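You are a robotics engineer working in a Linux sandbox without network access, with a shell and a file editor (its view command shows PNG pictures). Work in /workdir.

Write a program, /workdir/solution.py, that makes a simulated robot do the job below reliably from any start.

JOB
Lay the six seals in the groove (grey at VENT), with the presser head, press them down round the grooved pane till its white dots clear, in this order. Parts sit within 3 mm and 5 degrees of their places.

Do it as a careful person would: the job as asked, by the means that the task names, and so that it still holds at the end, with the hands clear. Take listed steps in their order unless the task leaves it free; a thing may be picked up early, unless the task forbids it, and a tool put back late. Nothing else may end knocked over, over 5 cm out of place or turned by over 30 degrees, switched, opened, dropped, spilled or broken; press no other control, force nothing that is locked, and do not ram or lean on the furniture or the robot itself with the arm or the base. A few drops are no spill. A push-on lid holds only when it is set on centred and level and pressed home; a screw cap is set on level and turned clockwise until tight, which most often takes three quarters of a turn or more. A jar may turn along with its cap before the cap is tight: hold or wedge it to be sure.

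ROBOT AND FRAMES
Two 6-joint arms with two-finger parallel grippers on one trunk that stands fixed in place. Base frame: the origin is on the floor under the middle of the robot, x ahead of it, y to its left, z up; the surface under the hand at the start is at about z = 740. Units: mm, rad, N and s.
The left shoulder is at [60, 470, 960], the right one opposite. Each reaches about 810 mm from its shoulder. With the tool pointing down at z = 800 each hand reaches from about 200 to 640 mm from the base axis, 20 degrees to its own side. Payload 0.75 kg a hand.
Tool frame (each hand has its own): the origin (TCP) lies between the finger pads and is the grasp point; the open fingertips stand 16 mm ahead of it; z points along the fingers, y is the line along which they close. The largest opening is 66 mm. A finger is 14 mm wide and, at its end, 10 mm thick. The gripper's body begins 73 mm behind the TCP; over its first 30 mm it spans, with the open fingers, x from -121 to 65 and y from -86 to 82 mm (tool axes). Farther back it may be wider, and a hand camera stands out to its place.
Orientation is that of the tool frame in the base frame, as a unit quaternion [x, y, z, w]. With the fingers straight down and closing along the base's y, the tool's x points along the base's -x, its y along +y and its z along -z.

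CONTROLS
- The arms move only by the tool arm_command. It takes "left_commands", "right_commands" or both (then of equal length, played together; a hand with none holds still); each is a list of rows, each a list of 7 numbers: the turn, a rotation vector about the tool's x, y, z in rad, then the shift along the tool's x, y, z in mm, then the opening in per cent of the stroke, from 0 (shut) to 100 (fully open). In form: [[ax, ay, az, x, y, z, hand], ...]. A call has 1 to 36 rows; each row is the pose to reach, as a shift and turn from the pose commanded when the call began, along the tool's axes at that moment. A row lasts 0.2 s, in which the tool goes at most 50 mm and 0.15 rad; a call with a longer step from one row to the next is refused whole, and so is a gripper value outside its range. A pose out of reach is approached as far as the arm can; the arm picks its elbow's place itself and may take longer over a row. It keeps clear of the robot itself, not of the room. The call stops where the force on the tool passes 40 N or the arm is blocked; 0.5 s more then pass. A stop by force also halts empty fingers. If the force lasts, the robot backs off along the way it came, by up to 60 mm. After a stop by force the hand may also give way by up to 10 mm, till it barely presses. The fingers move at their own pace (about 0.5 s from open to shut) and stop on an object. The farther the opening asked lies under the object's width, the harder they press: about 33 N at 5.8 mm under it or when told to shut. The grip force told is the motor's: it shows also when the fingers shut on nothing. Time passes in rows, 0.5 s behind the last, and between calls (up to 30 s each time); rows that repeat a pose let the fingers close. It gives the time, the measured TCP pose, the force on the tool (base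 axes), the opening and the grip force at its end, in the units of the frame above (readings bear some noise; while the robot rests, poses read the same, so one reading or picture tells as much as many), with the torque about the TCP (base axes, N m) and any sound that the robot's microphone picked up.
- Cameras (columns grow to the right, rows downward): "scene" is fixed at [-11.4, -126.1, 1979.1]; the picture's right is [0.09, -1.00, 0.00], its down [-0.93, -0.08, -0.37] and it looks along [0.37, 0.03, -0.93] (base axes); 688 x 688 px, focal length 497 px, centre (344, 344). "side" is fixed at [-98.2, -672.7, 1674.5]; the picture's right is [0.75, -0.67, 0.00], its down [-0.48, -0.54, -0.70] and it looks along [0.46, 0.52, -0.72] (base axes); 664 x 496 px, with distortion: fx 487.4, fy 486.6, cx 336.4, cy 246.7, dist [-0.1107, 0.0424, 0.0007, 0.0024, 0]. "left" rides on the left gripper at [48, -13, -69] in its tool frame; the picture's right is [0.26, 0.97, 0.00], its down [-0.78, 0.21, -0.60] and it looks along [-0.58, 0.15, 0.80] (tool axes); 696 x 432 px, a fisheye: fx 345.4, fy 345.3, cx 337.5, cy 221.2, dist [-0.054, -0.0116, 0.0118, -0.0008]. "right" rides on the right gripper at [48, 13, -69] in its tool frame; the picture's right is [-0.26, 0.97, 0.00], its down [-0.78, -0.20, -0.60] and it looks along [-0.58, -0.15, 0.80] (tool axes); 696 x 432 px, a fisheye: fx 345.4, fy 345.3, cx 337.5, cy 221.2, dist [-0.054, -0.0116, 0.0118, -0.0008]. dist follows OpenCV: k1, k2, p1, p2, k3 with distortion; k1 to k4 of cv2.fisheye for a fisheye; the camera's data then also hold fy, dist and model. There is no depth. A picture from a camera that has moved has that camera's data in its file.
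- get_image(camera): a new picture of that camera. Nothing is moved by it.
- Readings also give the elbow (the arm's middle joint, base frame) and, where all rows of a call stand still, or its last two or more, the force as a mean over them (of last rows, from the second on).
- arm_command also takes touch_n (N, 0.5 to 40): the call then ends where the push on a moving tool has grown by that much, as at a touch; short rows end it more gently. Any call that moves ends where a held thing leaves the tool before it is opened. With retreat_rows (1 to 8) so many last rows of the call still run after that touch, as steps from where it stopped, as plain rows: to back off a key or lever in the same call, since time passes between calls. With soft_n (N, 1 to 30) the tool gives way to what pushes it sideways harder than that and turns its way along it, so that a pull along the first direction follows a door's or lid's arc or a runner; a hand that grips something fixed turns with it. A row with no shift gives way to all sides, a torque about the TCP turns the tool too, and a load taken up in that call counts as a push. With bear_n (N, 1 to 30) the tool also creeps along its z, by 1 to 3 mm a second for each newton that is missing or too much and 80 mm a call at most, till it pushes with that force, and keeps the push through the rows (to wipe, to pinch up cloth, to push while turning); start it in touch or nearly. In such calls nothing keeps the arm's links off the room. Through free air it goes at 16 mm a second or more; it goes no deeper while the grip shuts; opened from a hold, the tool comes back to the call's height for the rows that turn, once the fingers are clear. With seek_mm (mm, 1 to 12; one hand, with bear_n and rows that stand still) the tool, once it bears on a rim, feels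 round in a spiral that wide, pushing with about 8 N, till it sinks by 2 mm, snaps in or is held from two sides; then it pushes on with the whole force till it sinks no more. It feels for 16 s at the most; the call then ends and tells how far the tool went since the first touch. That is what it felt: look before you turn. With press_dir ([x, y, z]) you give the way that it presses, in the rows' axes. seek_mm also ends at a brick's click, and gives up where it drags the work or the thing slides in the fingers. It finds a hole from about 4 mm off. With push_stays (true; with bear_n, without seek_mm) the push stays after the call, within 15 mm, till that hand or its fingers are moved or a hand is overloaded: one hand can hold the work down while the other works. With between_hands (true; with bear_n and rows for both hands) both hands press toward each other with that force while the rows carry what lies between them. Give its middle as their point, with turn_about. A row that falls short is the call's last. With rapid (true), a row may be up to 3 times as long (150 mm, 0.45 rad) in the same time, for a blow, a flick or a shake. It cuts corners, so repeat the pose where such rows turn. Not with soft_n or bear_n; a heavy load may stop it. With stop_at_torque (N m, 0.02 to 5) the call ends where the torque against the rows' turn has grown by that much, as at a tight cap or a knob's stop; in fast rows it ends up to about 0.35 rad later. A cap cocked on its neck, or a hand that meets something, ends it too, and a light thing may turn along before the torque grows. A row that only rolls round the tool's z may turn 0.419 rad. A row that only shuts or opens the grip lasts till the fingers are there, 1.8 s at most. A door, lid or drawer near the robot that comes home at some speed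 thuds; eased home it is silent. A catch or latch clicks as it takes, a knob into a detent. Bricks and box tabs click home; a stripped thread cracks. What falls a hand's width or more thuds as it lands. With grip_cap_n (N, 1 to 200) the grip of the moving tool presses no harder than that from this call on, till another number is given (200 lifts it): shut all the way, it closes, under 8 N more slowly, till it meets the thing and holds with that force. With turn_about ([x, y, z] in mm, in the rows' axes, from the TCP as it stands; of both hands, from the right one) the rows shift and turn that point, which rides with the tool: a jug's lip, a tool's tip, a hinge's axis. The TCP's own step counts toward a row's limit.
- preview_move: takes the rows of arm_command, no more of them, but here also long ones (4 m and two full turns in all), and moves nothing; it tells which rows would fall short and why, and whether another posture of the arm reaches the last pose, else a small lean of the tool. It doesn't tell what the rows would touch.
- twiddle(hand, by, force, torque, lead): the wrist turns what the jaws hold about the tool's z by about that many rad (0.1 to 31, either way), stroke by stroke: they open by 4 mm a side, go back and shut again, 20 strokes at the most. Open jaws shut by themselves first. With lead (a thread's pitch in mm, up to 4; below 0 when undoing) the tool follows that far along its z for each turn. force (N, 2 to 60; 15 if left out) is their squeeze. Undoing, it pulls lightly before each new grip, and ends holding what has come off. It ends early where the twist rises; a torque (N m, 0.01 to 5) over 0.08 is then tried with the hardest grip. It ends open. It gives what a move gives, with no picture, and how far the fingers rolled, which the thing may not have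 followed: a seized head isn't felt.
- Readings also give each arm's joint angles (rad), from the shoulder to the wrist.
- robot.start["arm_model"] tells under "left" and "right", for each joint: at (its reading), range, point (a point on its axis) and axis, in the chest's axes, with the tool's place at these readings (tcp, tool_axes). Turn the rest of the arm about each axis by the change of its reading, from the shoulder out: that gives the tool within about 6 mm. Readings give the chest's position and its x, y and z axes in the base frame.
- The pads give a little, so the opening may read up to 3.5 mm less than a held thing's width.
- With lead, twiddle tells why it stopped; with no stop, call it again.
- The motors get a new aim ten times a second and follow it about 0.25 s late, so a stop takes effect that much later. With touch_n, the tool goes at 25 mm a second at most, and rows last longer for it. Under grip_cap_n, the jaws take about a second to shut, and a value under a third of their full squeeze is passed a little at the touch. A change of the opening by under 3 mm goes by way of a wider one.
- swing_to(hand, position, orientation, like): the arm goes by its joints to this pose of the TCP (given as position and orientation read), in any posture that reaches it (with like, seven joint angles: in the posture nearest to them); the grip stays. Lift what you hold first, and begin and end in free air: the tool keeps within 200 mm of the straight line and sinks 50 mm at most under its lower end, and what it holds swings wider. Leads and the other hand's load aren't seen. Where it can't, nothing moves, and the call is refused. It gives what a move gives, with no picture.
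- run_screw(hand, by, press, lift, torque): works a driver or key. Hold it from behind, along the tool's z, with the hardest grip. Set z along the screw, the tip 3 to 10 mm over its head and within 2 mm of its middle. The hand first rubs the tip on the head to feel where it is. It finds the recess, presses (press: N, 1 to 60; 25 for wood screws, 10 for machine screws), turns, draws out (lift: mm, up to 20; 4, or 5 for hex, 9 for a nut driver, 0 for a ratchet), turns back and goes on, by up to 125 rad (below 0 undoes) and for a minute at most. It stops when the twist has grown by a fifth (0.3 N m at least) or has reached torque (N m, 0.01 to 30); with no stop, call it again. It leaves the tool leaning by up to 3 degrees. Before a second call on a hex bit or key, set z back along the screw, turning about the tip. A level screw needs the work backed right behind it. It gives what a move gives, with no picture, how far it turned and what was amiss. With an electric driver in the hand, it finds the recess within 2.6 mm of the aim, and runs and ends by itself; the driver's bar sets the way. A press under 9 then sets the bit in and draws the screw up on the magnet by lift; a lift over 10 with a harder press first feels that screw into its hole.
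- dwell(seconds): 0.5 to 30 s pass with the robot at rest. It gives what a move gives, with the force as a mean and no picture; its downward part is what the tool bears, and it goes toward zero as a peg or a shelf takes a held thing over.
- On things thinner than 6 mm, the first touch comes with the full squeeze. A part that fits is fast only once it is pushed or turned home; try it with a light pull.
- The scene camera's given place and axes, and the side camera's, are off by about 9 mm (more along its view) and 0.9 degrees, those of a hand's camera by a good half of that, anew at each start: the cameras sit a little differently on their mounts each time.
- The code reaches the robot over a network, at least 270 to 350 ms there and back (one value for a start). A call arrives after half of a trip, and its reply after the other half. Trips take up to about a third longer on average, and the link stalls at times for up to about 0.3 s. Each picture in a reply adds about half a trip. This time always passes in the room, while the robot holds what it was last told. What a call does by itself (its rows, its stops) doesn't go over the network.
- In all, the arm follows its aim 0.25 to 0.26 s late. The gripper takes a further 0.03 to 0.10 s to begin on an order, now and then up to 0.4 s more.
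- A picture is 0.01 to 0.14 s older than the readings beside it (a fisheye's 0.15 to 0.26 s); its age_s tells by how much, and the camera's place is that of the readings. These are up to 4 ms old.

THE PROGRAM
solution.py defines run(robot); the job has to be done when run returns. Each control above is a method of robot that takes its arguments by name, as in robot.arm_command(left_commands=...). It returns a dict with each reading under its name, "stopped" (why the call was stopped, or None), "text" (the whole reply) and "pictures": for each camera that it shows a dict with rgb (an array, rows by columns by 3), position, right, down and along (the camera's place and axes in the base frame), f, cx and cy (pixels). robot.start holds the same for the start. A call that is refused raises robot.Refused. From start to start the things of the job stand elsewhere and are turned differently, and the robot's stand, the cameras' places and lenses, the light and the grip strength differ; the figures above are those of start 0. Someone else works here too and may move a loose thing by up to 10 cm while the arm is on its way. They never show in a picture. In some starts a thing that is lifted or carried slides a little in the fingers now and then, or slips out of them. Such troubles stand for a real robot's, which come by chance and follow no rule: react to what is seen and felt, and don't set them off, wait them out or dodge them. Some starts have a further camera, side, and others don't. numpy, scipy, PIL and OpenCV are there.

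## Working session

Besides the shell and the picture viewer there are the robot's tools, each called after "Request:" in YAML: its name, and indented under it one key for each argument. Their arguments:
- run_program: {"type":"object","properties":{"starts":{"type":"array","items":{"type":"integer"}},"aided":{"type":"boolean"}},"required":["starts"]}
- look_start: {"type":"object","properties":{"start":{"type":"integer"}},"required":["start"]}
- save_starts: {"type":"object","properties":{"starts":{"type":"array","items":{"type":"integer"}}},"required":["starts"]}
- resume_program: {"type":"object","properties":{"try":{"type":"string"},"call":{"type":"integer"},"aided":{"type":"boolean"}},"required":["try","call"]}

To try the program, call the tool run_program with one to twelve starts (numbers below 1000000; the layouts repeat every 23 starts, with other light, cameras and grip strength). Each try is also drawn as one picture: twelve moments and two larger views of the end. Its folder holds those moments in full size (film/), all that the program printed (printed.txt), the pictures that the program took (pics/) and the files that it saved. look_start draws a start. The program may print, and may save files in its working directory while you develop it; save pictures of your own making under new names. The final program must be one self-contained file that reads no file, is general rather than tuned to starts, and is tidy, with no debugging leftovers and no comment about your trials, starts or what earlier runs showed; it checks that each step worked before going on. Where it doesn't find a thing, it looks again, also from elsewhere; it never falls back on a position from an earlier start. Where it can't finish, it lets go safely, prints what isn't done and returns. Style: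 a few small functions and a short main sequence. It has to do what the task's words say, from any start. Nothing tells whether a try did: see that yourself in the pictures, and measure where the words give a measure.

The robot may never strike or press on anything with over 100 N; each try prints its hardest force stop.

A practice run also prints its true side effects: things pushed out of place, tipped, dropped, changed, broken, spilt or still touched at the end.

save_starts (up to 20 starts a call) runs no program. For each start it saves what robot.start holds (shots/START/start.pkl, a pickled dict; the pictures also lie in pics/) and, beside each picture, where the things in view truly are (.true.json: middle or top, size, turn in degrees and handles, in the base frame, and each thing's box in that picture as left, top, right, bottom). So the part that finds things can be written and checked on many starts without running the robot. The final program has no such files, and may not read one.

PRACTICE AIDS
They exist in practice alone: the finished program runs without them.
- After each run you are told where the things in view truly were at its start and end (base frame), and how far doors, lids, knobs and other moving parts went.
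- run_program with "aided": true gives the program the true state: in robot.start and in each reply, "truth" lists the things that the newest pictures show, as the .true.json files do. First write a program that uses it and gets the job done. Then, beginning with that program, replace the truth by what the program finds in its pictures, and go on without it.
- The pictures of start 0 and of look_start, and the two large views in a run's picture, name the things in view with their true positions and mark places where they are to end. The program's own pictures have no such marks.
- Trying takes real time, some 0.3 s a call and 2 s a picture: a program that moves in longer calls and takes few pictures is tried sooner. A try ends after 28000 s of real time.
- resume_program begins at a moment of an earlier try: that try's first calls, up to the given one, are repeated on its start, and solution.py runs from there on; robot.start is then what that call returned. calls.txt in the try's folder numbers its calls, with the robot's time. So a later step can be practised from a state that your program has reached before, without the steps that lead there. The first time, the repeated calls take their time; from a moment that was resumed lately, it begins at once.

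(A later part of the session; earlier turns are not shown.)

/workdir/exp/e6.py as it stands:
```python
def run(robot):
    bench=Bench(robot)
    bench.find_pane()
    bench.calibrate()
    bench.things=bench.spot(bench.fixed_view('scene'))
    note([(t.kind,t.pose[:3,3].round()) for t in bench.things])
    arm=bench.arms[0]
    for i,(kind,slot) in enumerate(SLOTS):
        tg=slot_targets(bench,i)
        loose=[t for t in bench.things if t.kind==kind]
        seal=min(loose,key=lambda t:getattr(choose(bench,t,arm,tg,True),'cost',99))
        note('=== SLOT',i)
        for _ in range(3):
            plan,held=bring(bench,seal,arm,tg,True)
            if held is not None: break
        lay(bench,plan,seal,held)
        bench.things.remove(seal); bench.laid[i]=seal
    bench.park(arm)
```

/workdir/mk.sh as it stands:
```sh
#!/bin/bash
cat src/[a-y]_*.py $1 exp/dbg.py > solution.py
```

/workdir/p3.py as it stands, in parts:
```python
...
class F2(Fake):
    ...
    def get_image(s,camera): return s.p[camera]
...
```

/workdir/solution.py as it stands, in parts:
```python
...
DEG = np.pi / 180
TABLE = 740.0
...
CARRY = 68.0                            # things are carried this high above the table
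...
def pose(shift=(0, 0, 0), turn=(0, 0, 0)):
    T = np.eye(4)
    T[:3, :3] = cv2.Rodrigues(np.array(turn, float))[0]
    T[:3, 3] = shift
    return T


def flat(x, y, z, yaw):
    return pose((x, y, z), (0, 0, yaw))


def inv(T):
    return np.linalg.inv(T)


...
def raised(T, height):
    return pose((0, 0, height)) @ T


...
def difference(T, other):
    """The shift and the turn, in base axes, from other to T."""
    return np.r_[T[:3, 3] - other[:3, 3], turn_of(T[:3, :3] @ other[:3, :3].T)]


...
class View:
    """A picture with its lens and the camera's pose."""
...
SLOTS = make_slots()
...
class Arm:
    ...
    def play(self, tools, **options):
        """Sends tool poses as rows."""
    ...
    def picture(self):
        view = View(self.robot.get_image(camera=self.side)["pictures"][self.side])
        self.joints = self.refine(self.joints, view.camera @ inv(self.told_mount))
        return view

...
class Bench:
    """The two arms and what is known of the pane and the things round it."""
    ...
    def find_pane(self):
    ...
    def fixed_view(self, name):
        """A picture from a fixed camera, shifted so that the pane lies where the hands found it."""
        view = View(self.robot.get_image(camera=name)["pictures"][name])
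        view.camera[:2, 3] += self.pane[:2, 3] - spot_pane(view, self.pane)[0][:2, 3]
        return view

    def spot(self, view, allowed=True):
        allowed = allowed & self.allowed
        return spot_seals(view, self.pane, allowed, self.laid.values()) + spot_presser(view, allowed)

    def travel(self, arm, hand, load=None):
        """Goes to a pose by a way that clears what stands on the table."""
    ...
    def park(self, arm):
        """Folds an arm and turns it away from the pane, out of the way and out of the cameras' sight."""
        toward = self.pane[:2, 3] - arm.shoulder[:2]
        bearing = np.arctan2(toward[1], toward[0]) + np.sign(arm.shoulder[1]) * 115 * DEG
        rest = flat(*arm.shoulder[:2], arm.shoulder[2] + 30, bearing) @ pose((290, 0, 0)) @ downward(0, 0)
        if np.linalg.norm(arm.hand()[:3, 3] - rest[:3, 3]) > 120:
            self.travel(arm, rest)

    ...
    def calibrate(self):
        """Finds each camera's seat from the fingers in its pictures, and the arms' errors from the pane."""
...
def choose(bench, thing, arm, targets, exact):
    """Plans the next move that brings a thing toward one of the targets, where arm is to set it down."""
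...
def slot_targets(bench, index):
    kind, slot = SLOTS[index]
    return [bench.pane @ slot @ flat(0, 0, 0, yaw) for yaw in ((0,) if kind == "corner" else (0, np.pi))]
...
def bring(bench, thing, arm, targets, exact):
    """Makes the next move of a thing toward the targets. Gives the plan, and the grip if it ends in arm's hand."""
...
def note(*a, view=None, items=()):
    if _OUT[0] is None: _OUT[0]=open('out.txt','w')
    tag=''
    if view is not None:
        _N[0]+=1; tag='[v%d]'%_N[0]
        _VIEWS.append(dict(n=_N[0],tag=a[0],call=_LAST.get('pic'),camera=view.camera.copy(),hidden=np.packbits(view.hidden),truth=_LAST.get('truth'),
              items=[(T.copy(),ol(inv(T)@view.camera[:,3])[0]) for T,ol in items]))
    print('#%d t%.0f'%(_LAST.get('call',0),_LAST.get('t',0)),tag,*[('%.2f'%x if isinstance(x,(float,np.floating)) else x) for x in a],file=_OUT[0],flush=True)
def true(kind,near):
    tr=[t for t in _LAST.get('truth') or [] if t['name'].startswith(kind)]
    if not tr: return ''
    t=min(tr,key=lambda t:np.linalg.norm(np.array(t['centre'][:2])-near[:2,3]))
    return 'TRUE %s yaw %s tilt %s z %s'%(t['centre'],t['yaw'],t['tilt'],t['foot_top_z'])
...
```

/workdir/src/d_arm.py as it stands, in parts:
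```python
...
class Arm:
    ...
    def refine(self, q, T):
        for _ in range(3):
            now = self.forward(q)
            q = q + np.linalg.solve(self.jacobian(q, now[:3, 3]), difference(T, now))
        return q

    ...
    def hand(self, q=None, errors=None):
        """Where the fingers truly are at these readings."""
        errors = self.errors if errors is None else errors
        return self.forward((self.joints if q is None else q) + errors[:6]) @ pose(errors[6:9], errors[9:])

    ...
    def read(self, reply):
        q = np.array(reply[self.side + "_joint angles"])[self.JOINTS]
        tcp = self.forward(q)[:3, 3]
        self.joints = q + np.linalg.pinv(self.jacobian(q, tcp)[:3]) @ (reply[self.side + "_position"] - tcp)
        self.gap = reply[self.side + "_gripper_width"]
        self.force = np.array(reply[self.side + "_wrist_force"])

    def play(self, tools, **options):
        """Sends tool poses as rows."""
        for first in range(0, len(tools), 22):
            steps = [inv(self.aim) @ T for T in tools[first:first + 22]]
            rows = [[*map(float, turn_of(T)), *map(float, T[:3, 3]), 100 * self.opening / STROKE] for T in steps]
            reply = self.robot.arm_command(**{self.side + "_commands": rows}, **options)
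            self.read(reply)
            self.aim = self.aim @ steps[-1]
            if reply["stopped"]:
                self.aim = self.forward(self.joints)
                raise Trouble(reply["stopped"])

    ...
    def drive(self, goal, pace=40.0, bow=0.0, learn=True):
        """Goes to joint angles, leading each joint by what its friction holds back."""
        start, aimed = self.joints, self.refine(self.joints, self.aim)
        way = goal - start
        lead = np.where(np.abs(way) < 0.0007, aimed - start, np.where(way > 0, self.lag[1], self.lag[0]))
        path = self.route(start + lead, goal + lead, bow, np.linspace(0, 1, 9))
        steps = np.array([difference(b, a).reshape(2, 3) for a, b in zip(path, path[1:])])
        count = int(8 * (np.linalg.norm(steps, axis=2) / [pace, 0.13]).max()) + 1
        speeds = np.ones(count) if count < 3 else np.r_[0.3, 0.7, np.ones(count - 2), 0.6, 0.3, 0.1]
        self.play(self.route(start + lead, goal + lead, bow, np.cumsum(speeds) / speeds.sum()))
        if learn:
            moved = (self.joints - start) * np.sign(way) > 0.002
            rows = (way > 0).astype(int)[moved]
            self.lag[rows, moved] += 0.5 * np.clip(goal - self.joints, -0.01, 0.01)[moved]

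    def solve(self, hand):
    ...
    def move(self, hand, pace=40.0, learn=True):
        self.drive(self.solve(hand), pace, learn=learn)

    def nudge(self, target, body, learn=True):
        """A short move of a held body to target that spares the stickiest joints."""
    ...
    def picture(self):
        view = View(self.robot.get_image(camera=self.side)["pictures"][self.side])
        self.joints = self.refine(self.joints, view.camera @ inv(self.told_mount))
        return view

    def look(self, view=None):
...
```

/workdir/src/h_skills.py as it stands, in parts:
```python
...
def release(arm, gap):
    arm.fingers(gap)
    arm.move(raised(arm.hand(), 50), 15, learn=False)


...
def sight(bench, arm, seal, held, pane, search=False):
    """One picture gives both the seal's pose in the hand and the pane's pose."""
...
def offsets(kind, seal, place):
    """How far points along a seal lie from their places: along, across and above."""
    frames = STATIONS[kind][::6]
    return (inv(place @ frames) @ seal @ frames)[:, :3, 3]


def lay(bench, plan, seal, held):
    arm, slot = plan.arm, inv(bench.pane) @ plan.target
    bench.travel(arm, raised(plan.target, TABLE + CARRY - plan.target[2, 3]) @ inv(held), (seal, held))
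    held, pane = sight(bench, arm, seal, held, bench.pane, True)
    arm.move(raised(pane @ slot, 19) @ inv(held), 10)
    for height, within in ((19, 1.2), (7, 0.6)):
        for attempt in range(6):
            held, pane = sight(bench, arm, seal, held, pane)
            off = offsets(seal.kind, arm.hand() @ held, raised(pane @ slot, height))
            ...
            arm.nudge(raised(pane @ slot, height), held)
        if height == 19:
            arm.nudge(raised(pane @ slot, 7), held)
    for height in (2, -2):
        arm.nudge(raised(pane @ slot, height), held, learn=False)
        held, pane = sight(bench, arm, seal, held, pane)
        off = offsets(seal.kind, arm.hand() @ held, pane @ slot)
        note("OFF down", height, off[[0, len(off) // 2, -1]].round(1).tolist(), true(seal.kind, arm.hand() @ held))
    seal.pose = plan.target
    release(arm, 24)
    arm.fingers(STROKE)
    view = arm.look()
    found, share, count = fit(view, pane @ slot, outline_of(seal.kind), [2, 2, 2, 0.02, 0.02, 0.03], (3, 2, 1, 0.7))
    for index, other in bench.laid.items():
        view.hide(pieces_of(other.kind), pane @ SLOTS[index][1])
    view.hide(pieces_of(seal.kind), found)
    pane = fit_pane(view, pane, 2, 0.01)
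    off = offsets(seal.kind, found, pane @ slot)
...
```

View /workdir/v/a.png

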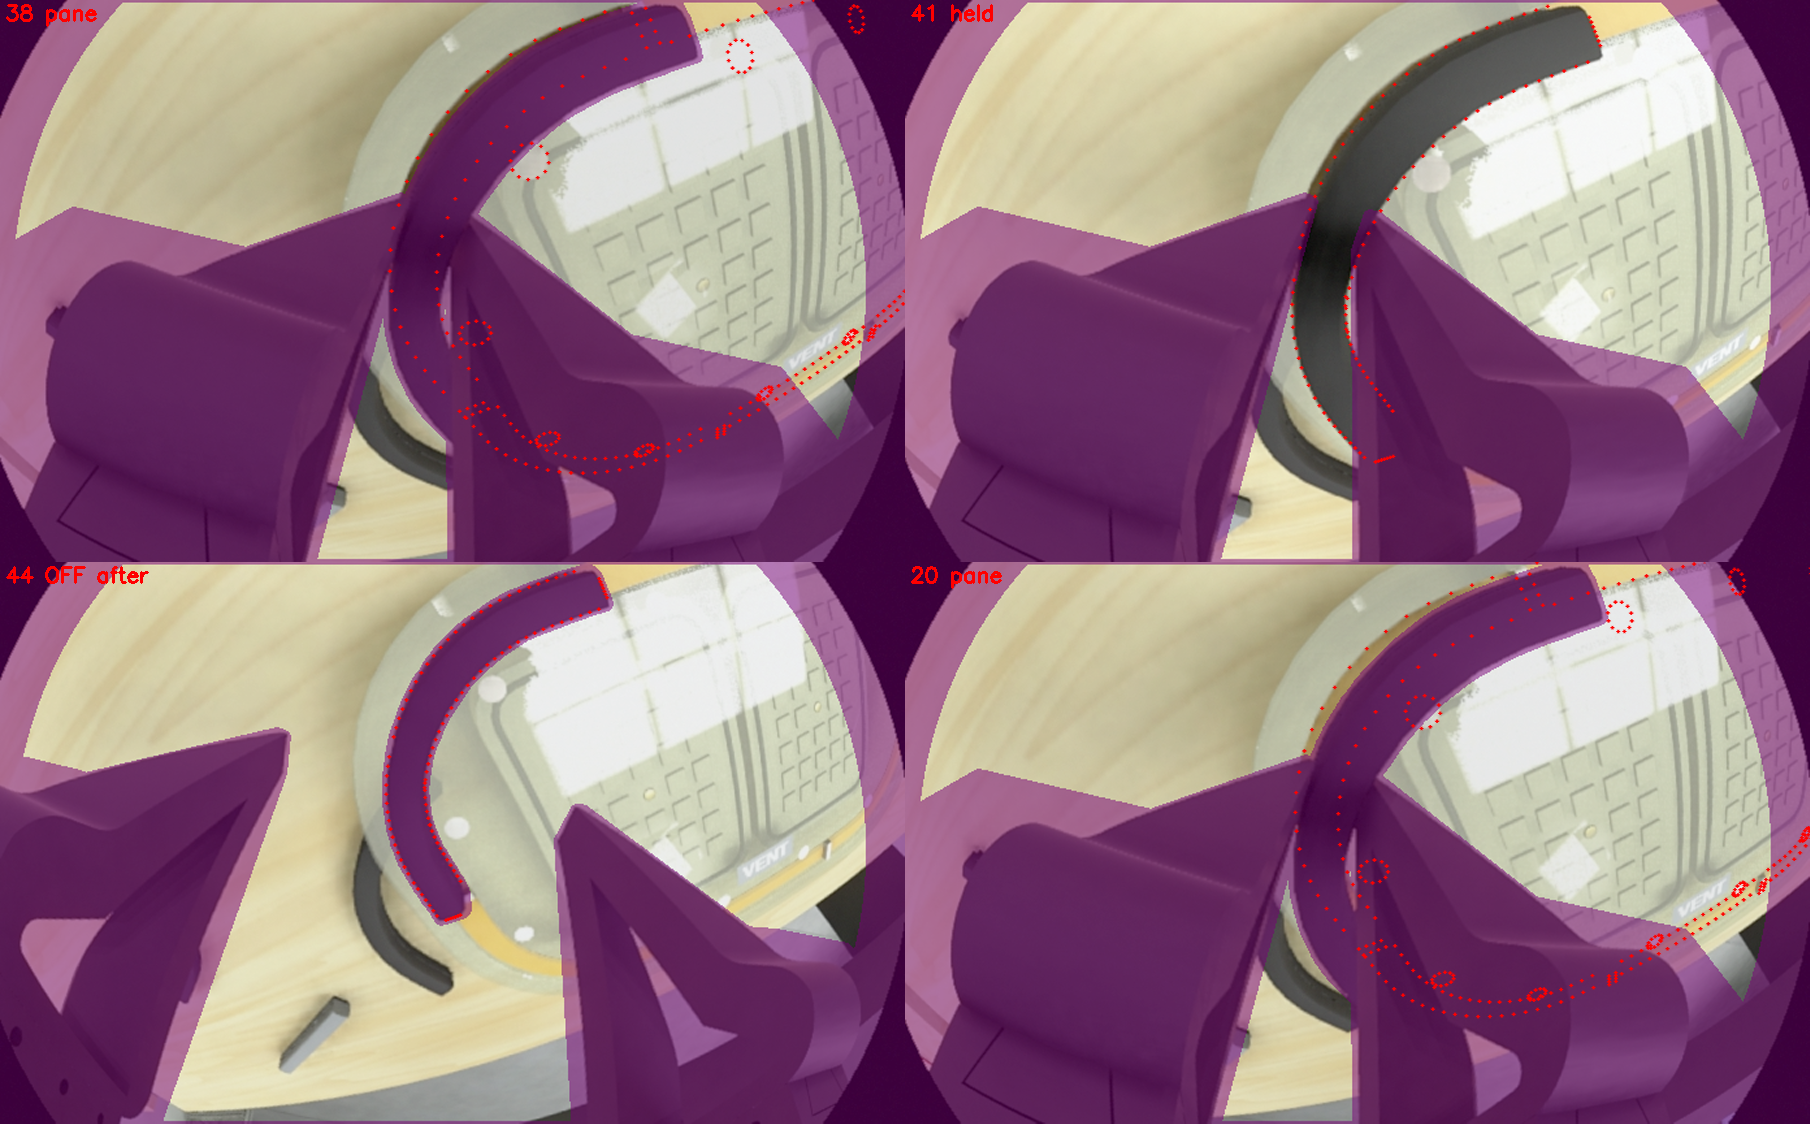

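```bash
cd /workdir && export OMP_NUM_THREADS=1 OPENBLAS_NUM_THREADS=1 && python3 - <<'E'
s=open('src/d_arm.py').read()
s=s.replace('''        """Sends tool poses as rows."""
        for first''','''        """Sends tool poses as rows, with more rows between those that lie too far apart."""
        tools = [before @ pose(*(u * step)) for before, after in zip([self.aim, *tools], tools)
                 for step in [difference(inv(before) @ after, np.eye(4)).reshape(2, 3)]
                 for u in np.linspace(0, 1, 2 + int((np.linalg.norm(step, axis=1) / [48, 0.145]).max()))[1:]]
        for first''')
s=s.replace('''            moved = (self.joints - start) * np.sign(way) > 0.002
            rows = (way > 0).astype(int)[moved]
            self.lag[rows, moved] += 0.5 * np.clip(goal - self.joints, -0.01, 0.01)[moved]
''','''            self.lag[(way > 0).astype(int), range(6)] += 0.7 * asked * np.clip(goal - self.joints, -0.01, 0.01)
''')
s=s.replace('''        lead = np.where(np.abs(way) < 0.0007, aimed - start, np.where(way > 0, self.lag[1], self.lag[0]))
''','''        asked = np.abs(way) > 0.0006
        lead = np.where(asked, np.where(way > 0, self.lag[1], self.lag[0]), aimed - start)
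''')
s=s.replace('''        view = View(self.robot.get_image(camera=self.side)["pictures"][self.side])
        self.joints = self.refine(self.joints, view.camera @ inv(self.told_mount))
        return view
''','''        return View(self.robot.get_image(camera=self.side)["pictures"][self.side])
''')
open('src/d_arm.py','w').write(s)

s=open('src/h_skills.py').read()
a=s.index('def lay(bench'); b=s.index('    seal.pose = plan.target\n    release(arm, 24)')
s=s[:a]+'''def steer(arm, seal, held, target, within):
    for _ in range(4):
        arm.nudge(target, held)
        if (np.abs(offsets(seal.kind, arm.hand() @ held, target)).max(0) < [within, within, 2]).all():
            break


def lay(bench, plan, seal, held):
    arm, slot = plan.arm, inv(bench.pane) @ plan.target
    bench.travel(arm, raised(plan.target, TABLE + CARRY - plan.target[2, 3]) @ inv(held), (seal, held))
    held, pane = sight(bench, arm, seal, held, bench.pane, True)
    arm.move(raised(pane @ slot, 19) @ inv(held), 10)
    for height, within in ((16, 1.0), (8, 0.6)):
        for attempt in range(4):
            steer(arm, seal, held, raised(pane @ slot, height), 0.7 * within)
            held, pane = sight(bench, arm, seal, held, pane)
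            off = offsets(seal.kind, arm.hand() @ held, raised(pane @ slot, height))
            note("OFF", height, off[[0, len(off) // 2, -1]].round(1).tolist(), true(seal.kind, arm.hand() @ held))
            if (np.abs(off).max(0) < [1.2 * within, within, 2.5]).all():
                break
    for height in (5, 2, -1):
        arm.nudge(raised(pane @ slot, height), held, learn=height > 4)
        held, pane = sight(bench, arm, seal, held, pane)
        off = offsets(seal.kind, arm.hand() @ held, pane @ slot)
        note("OFF down", height, off[[0, len(off) // 2, -1]].round(1).tolist(), true(seal.kind, arm.hand() @ held))
'''+s[b:]
open('src/h_skills.py','w').write(s)
E
./mk.sh exp/e6.py; python3 -m py_compile solution.py
```

```text
(no output)
```

Request:
run_program:
  starts: [14]
  aided: true

```text
start 14: the program ran to its end; ended at 172 s after 78 calls; force stops 0; side effects: seal corner3 is still touched; picture: runs/010_start14/film.png
truly, at the start (base frame, mm): corner seal middle [526.0, 65.0, 748.0], turned -21.0 degrees; corner seal middle [499.0, 647.0, 748.0], turned 158.0 degrees; corner seal middle [444.0, 507.0, 748.0], turned -26.0 degrees; corner seal middle [354.0, 121.0, 748.0], turned 55.0 degrees; straight seal middle [368.0, -118.0, 748.0], turned 45.0 degrees; vent seal middle [367.0, 634.0, 748.0], turned 116.0 degrees; presser head middle [473.0, -44.0, 769.0], turned 119.0 degrees; grooved pane middle [449.0, 331.0, 766.0], turned -90.0 degrees; seal leaflet middle [797.0, 331.0, 873.0], turned -90.0 degrees
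truly, at the end (base frame, mm): corner seal middle [526.0, 65.0, 748.0], turned -21.0 degrees; corner seal middle [499.0, 647.0, 748.0], turned 158.0 degrees; corner seal middle [444.0, 507.0, 748.0], turned -26.0 degrees; corner seal middle [508.0, 444.0, 775.0], turned -46.0 degrees; straight seal middle [368.0, -118.0, 748.0], turned 45.0 degrees; vent seal middle [367.0, 634.0, 748.0], turned 116.0 degrees; presser head middle [473.0, -44.0, 769.0], turned 119.0 degrees; grooved pane middle [449.0, 331.0, 766.0], turned -90.0 degrees; seal leaflet middle [797.0, 331.0, 873.0], turned -90.0 degrees; orange tape middle [819.0, 751.0, 752.0], turned -90.0 degrees
: _run(Spy(robot))
         ~~~~^^^^^^^^^^^^
  File "solution.py", line 1118, in run
    lay(bench,plan,seal,held)
    ~~~^^^^^^^^^^^^^^^^^^^^^^
  File "solution.py", line 1069, in lay
    held, pane = sight(bench, arm, seal, held, pane)
                 ~~~~~^^^^^^^^^^^^^^^^^^^^^^^^^^^^^^
  File "solution.py", line 1038, in sight
    return held, fit_pane(view, pane, 2, 0.01)
                 ~~~~~~~~^^^^^^^^^^^^^^^^^^^^^
  File "solution.py", line 654, in fit_pane
    raise Trouble("the hand's camera can't make out the groove")
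<run_path>.Trouble: the hand's camera can't make out the groove
```

```bash
cd /workdir && grep -n -A200 "PLAN" runs/010_start14/out.txt | cut -d- -f2- | cut -c1-200 | head -80
```

```text
0.  0. 24.] lean 0.00 36 [515. 464. 766.]
#37 t119     drive l [341. 141. 797.] bow 0 err [0.9 3.5 0.9] [ 0.9 -0.6 -0.8] way [  84  173  -28    9 -150  201] dq [  1  -4   5 -23   5   1] lag [  2  14 -15  14  -4  -1] F [-7  9  3] w 65.90
#38 t119 [v12] measure corner 0.99 109 [ 0.54 -0.16  1.28  0.   -0.   -0.  ] [354.46 127.71 742.27] TRUE [354.0, 121.0, 748.0] yaw 55.0 tilt 0 z [740.0, 755.0]
#39 t121     drive l [342. 138. 791.] bow 0.00 err [ 1.1  1.  -0.7] [ 0.9 -0.5 -0.6] way [ -1  15  -4  21 -17  -3] dq [  4   5  -6 -21   8   7] lag [ -1   7  -8  19 -11 -10] F [-8  8  3] w 36.00
#40 t123     drive l [344. 136. 767.] bow 0.00 err [ 3.4 -1.2  1.3] [ 0.1 -0.9 -0.6] way [ -4  52  11  21 -70  -7] dq [  2   0  -5 -18  -4   5] lag [ -2   9   6  24  -4 -12] F [ 2 -2  4] w 36.00
#41 t124     drive l [342. 137. 765.] bow 0.00 err [ 0.7  0.3 -0.5] [ 0.1 -0.2 -0.1] way [-2  0  5 18  4 -5] dq [ 0  1  0 -4 -2  2] lag [ -1   8   5  17   6 -12] F [ 0 -1  2] w 36.00
#42 t126  gripped 11.70 [ 0.02  1.69 -0.95]
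#43 t127     drive l [336. 133. 767.] bow 0.00 err [0.4 0.2 0.4] [0.1 0.  0.6] way [18 -1 -4  0  6 18] dq [-1  0 -2  0  3 10] lag [  3 -30  -8  17   2 -11] F [-1  3 -6] w 11.70
#44 t129     drive l [335. 133. 831.] bow 0.00 err [-0.6 -0.  -1.9] [ 0.3  0.2 -0. ] way [   0 -136  -28    1  163   -2] dq [ 2  6 -3 -1  4  2] lag [  2 -36  -5  17  -1 -14] F [ 0  1 -7] w 11.70
#46 t139     drive l [516. 458. 830.] bow 0 err [ 0.3 -4.9 -0.7] [-0.9  0.  -0.2] way [-889   39  -69   12   12 3632] dq [ 4  2 -1 19 -1 -9] lag [-5  7 -5 -2  1  2] F [-9 -1  1] w 11.70
#47 t139 [v13] held 0.85 63 [-1.15 -0.43  1.03] [-0.2   1.03  0.28]
#47 t139 [v14] pane 0.96 79 [-1.26 -0.06 -0.42 -0.    0.   -0.  ]
#48 t142     drive l [516. 458. 808.] bow 0.00 err [ 0.5 -3.5  0.8] [-1.  -0.  -0.2] way [  4  46   6 -32 -40  28] dq [  0   0  -2  22   2 -17] lag [  3   8   7 -14  -7  16] F [-1  0  4] w 11.70
#49 t143     drive l [516. 462. 804.] bow 0.00 err [ 0.9 -0.4 -0.2] [-0.2 -0.1 -0.5] way [-7  7  3 -3 -8 -2] dq [ -1   2  -3   4   0 -11] lag [-3  6  9 -3 -6 -2] F [-1  0  4] w 11.70
#50 t144     drive l [516. 462. 805.] bow 0.00 err [0.9 0.4 0.5] [-0.2 -0.3  0.5] way [ 0 -2  4 -2 -1  9] dq [-2 -2  1  4 -5  4] lag [ -1 -32   7  -6  -2   2] F [13  0 -6] w 11.70
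#51 t145     drive l [515. 462. 805.] bow 0.00 err [-0.  -0.4  0.6] [-0.1 -0.1 -0.3] way [ 2  1  0 -3  4 -5] dq [ 0 -2  1  1  0 -6] lag [ 3  8  6 -6  1  0] F [-1  0  3] w 11.70
#52 t145 [v15] held 0.93 69 [ 0.08 -0.04 -0.19] [-0.04 -0.24  0.14]
#52 t145 [v16] pane 0.84 56 [-0.43 -0.2  -0.26 -0.    0.   -0.  ]
#52 t145  OFF 16 [[-0.4, 0.1, 2.3], [-0.4, -0.2, 1.4], [-0.6, -0.3, 1.1]] TRUE [507.0, 443.0, 791.0] yaw -46.0 tilt 1 z [782.0, 800.0]
#53 t147     drive l [515. 461. 798.] bow 0.00 err [ 0.1 -0.4  1.6] [-0.1 -0.3 -0.1] way [  0  18   5  -2 -22   9] dq [ 0 -6  4  2 -3 -2] lag [ 3 13  3 -7  0  5] F [4 1 3] w 11.70
#54 t148     drive l [514. 461. 795.] bow 0.00 err [-1.2 -0.3 -1.1] [-0.1  0.3  0.1] way [ 0  4 -2 -2 -1  2] dq [0 2 1 1 2 2] lag [ 2 10 -6 -8 -2  3] F [-14   0   2] w 11.70
#55 t149     drive l [515. 462. 798.] bow 0.00 err [0.7 0.5 1.6] [ 0.1 -0.2 -0.1] way [ 0 -2 -1 -2 -2 -1] dq [ 0 -3  0 -2  0 -1] lag [  3 -30  -5  -5  -1   0] F [ 2  1 -6] w 11.70
#56 t150     drive l [516. 462. 797.] bow 0.00 err [1.2 0.5 1.4] [ 0.2 -0.3 -0.1] way [ 2  3  1 -1  0  5] dq [ 0 -2 -1 -4 -1  0] lag [ 3 13 -4 -2  1  3] F [-2  0  3] w 11.70
#57 t150 [v17] held 0.86 64 [0.06 0.03 0.03] [-0.11 -0.24  0.14]
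#57 t150 [v18] pane 0.88 50 [-0.09  0.1  -0.13 -0.    0.    0.  ]
#57 t150  OFF 8 [[0.2, -1.2, 2.2], [-0.8, -1.3, 2.1], [-1.6, -0.7, 1.9]] TRUE [508.0, 444.0, 783.0] yaw -46.0 tilt 1 z [775.0, 792.0]
#58 t152     drive l [515. 462. 795.] bow 0.00 err [ 0.7 -0.1  0.1] [-0.1  0.1 -0.3] way [ 1  2  6  0 -5  6] dq [ 0  2 -5  2  4 -6] lag [ 3 10 10 -5 -4 10] F [2 1 4] w 11.70
#59 t153     drive l [514. 461. 795.] bow 0.00 err [-1.  -0.6 -0.2] [-0.1  0.1 -0. ] way [ 0 -3  5  0 -4  4] dq [ 0 -1  3  3  0 -2] lag [  3 -29   5  -8  -4  10] F [15  2 -4] w 11.70
#60 t154     drive l [513. 462. 794.] bow 0.00 err [-1.6 -0.1 -1. ] [-0.   0.2  0.3] way [-1  1 -2 -1 -1  0] dq [0 0 4 1 0 5] lag [ -3  11 -10  -5  -3   5] F [-11  -1   2] w 11.70
#61 t156     drive l [516. 462. 795.] bow 0.00 err [ 1.2  0.2 -0.5] [ 0.  -0.1  0.1] way [ 0  0 -4 -1  0 -5] dq [ 0  3 -4 -1 -1  3] lag [-3  7 -4 -3 -3 -4] F [-12  -1   1] w 11.70
#62 t156 [v19] held 0.71 51 [-0.69 -0.3  -1.12] [ 0.    0.97 -1.17]
#62 t156 [v20] pane 0.85 46 [-0.44  0.22 -0.13 -0.   -0.   -0.  ]
#62 t156  OFF 8 [[1.2, -2.9, 2.0], [-0.3, -1.4, 0.7], [-0.7, 0.9, -0.4]] TRUE [508.0, 444.0, 781.0] yaw -45.0 tilt 1 z [773.0, 789.0]
#63 t157     drive l [515. 461. 793.] bow 0.00 err [ 0.1 -0.4 -1.1] [-0.1  0.2 -0.2] way [  3   4  -5  -3  11 -20] dq [ 0  4 -3  2  2 -6] lag [ 3  7 -3 -6 -1  3] F [-14   0   2] w 11.70
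#64 t158     drive l [515. 461. 793.] bow 0.00 err [ 0.1 -0.5 -0.8] [0.1 0.1 0.2] way [ 0 -3  1 -2  0  5] dq [ 2  3 -2 -3  1  7] lag [  1 -33   8  -2  -3   2] F [10  1 -4] w 11.70
#65 t160     drive l [515. 461. 794.] bow 0.00 err [ 0.8 -0.2 -0. ] [-0.1 -0.1  0. ] way [ 0 -3  2 -2 -1 -3] dq [ 0  1 -1  2 -2  0] lag [  1 -33   9  -5  -2   1] F [15  1 -6] w 11.70
#66 t161     drive l [514. 461. 794.] bow 0.00 err [-1.  -0.2 -0.1] [-0.1 -0.1  0. ] way [ 0 -1  2 -2  1  0] dq [ 0 -3  7  2 -5  0] lag [  1 -29   2  -6   4   2] F [15  0 -4] w 11.70
#67 t161 [v21] held 0.91 67 [0.43 0.25 0.86] [-0.25 -0.72  0.86]
#67 t161 [v22] pane 0.85 52 [ 0.6  -0.34  0.25 -0.    0.    0.  ]
#67 t161  OFF 8 [[-0.9, 2.3, -0.8], [0.3, 1.2, -0.9], [0.7, -0.6, -0.4]] TRUE [505.0, 443.0, 780.0] yaw -47.0 tilt 1 z [770.0, 789.0]
#68 t162     drive l [514. 462. 796.] bow 0.00 err [-0.1  0.8  0.8] [ 0.   0.1 -0.1] way [-1 -3  3  0 -7 17] dq [-2 -1 -2  0  5 -3] lag [ -2 -29   6  -6  -8   7] F [13 -1 -4] w 11.70
#69 t164     drive l [515. 461. 795.] bow 0.00 err [ 0.5 -0.4  0.5] [-0.  -0.1  0.3] way [ 2  0  3  0 -6  3] dq [ 1 -1  0  1 -1  6] lag [  2 -29   6  -7  -5   0] F [14  0 -5] w 11.70
#70 t165     drive l [515. 461. 795.] bow 0.00 err [ 0.9 -0.7  0.6] [-0.  -0.3  0.3] way [-1  0  1 -1  0 -6] dq [ 1 -1  0  1 -3  6] lag [ -4 -27   6  -6  -2  -4] F [13  0 -4] w 11.70
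#71 t166     drive l [514. 461. 795.] bow 0.00 err [-0.5 -0.2  0.5] [-0.   0.1 -0.3] way [-1  1  0 -1  3 -5] dq [ 0 -2  1  1  2 -6] lag [-3  9  5 -7  1  3] F [0 0 3] w 11.70
#72 t166 [v23] held 0.89 66 [0.16 0.05 0.26] [-0.01 -0.2   0.28]
#72 t166 [v24] pane 0.85 53 [-0.16 -0.01 -0.14 -0.   -0.   -0.  ]
#72 t166  OFF 8 [[-0.5, 1.0, 0.4], [0.1, 0.5, 0.5], [0.2, -0.3, 0.8]] TRUE [506.0, 443.0, 781.0] yaw -46.0 tilt 1 z [772.0, 790.0]
#73 t167     drive l [515. 461. 792.] bow 0.00 err [ 0.5 -0.1  0.6] [ 0.1 -0.  -0.3] way [ -1   6   2   0 -12   8] dq [ 1  0 -2 -2  2 -3] lag [-4  9  8 -4 -7  5] F [3 0 4] w 11.70
#74 t167 [v25] held 0.54 38 [-1.34 -0.53 -2.31] [-0.05  1.63 -2.45]
#74 t167 [v26] pane 0.80 40 [-0.15  0.03  0.21 -0.   -0.   -0.  ]
#74 t167  OFF down 5 [[1.9, -2.6, 9.3], [0.8, -0.7, 7.6], [0.8, 1.6, 6.0]] TRUE [507.0, 444.0, 778.0] yaw -46.0 tilt 1 z [769.0, 787.0]
#75 t169     drive l [515. 461. 789.] bow 0.00 err [0.2 1.1 2.6] [-0.2 -0.2  1.1] way [  4  20 -15  -4  11 -32] dq [-4 -7  2  4  1 13] lag [  6  16  -6 -10   0 -12] F [-14   1   6] w 11.70
#76 t169 [v27] held 0.60 41 [-0.18 -0.39 -0.79] [ 0.13  2.57 -1.32]
#76 t169 [v28] pane 0.71 34 [ 0.32  0.09 -0.25  0.   -0.    0.  ]
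#76 t169  OFF down 2 [[1.8, -3.2, 9.5], [0.3, -0.9, 5.3], [0.3, 2.0, 1.8]] TRUE [507.0, 443.0, 776.0] yaw -46.0 tilt 1 z [767.0, 784.0]
#77 t171     drive l [516. 461. 788.] bow 0.00 err [1.  1.  4.6] [-0.  -0.4  1.4] way [  5  30 -31  -9  33 -31] dq [ -3 -11   1   1   2  21] lag [  5  20  -5  -8  -1 -20] F [-16   1   9] w 12.20
#78 t171 [v29] held 0.74 50 [0.9  0.41 0.9 ] [-0.29 -0.53  0.61]
#78 t171 [v30] pane 0.63 29 [ 0.08 -0.02  0.04 -0.    0.    0.  ]
#78 t171  Traceback (most recent call last):
  File "solution.py", line 1159, in run
    try: _run(Spy(robot))
         ~~~~^^^^^^^^^^^^
  File "solution.py", line 1118, in run
    lay(bench,plan,seal,held)
    ~~~^^^^^^^^^^^^^^^^^^^^^^
  File "solution.py", line 1069, in lay
    held, pane = sight(bench, arm, seal, held, pane)
                 ~~~~~^^^^^^^^^^^^^^^^^^^^^^^^^^^^^^
  File "solution.py", line 1038, in sight
    return held, fit_pane(view, pane, 2, 0.01)
                 ~~~~~~~~^^^^^^^^^^^^^^^^^^^^^
  File "solution.py", line 654, in fit_pane
    raise Trouble("the hand's camera can't make out the groove")
<run_path>.Trouble: the hand's camera can't make out the groove
```

```bash
cd /workdir && cat > exp/e7.py <<'E'
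def wiggle(arm, centre, radius, yaw, n=22):
    k=np.arange(1,n+1)
    env=np.interp(k,[0,n*0.25,n*0.75,n],[0.4,0.8,1,0])
    tools=[pose(centre)@flat(radius*e*np.cos(i*1.15),radius*e*np.sin(i*1.15),0,yaw*e*np.sin(i*1.9))@pose(-centre)@arm.aim for i,e in zip(k,env)]
    arm.play(tools)
def run(robot):
    bench=Bench(robot)
    bench.find_pane()
    bench.calibrate()
    bench.things=bench.spot(bench.fixed_view('scene'))
    arm=bench.arms[0]
    rng=np.random.default_rng(1)
    for i in (0,4):
        kind,_=SLOTS[i]
        tg=slot_targets(bench,i)
        loose=[t for t in bench.things if t.kind==kind]
        seal=min(loose,key=lambda t:getattr(choose(bench,t,arm,tg,True),'cost',99))
        note('=== SLOT',i)
        for _ in range(3):
            plan,held=bring(bench,seal,arm,tg,True)
            if held is not None: break
        slot = inv(bench.pane) @ plan.target
        bench.travel(arm, raised(plan.target, TABLE + CARRY - plan.target[2, 3]) @ inv(held), (seal, held))
        held, pane = sight(bench, arm, seal, held, bench.pane, True)
        for trial in range(9):
            arm.move(raised(pane @ slot, 19) @ inv(held), 10, learn=trial==0)
            arm.nudge(raised(pane @ slot, 17), held)
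            held, pane = sight(bench, arm, seal, held, pane, True)
            miss=flat(*rng.normal(0,1.0,2),0,rng.normal(0,0.6*DEG))
            steer(arm,seal,held,raised(pane@slot@miss,8),0.7)
            arm.nudge(raised(pane@slot@miss,4.5),held)
            def rep(tag,pic=False):
                if pic: arm.picture()
                off = offsets(seal.kind, arm.hand() @ held, pane @ slot)
                note("TRIAL", trial, tag, off[[0, len(off) // 2, -1]].round(1).tolist(), arm.force.round(), true(seal.kind, arm.hand() @ held) if pic else '')
            rep('hover')
            arm.nudge(raised(pane@slot@miss,-2),held,learn=False)
            rep('down',True)
            wiggle(arm,(pane@slot)[:3,3],4.5,0.03)
            rep('wiggled',True)
        seal.pose = plan.target
        release(arm, 24)
        bench.things.remove(seal); bench.laid[i]=seal
    bench.park(arm)
E
./mk.sh exp/e7.py; python3 -m py_compile solution.py
```

```text
(no output)
```

Request:
run_program:
  starts: [14]
  aided: true

```text
start 14: the program ran to its end; ended at 526 s after 292 calls; force stops 0; side effects: none; picture: runs/011_start14/film.png
truly, at the start (base frame, mm): corner seal middle [526.0, 65.0, 748.0], turned -21.0 degrees; corner seal middle [499.0, 647.0, 748.0], turned 158.0 degrees; corner seal middle [444.0, 507.0, 748.0], turned -26.0 degrees; corner seal middle [354.0, 121.0, 748.0], turned 55.0 degrees; straight seal middle [368.0, -118.0, 748.0], turned 45.0 degrees; vent seal middle [367.0, 634.0, 748.0], turned 116.0 degrees; presser head middle [473.0, -44.0, 769.0], turned 119.0 degrees; grooved pane middle [449.0, 331.0, 766.0], turned -90.0 degrees; seal leaflet middle [797.0, 331.0, 873.0], turned -90.0 degrees
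truly, at the end (base frame, mm): corner seal middle [526.0, 65.0, 748.0], turned -21.0 degrees; corner seal middle [499.0, 647.0, 748.0], turned 158.0 degrees; corner seal middle [444.0, 507.0, 748.0], turned -26.0 degrees; corner seal middle [507.0, 445.0, 774.0], turned -45.0 degrees; straight seal middle [539.0, 327.0, 776.0], turned 90.0 degrees; vent seal middle [367.0, 634.0, 748.0], turned 116.0 degrees; presser head middle [473.0, -44.0, 769.0], turned 119.0 degrees; grooved pane middle [449.0, 331.0, 766.0], turned -90.0 degrees
```

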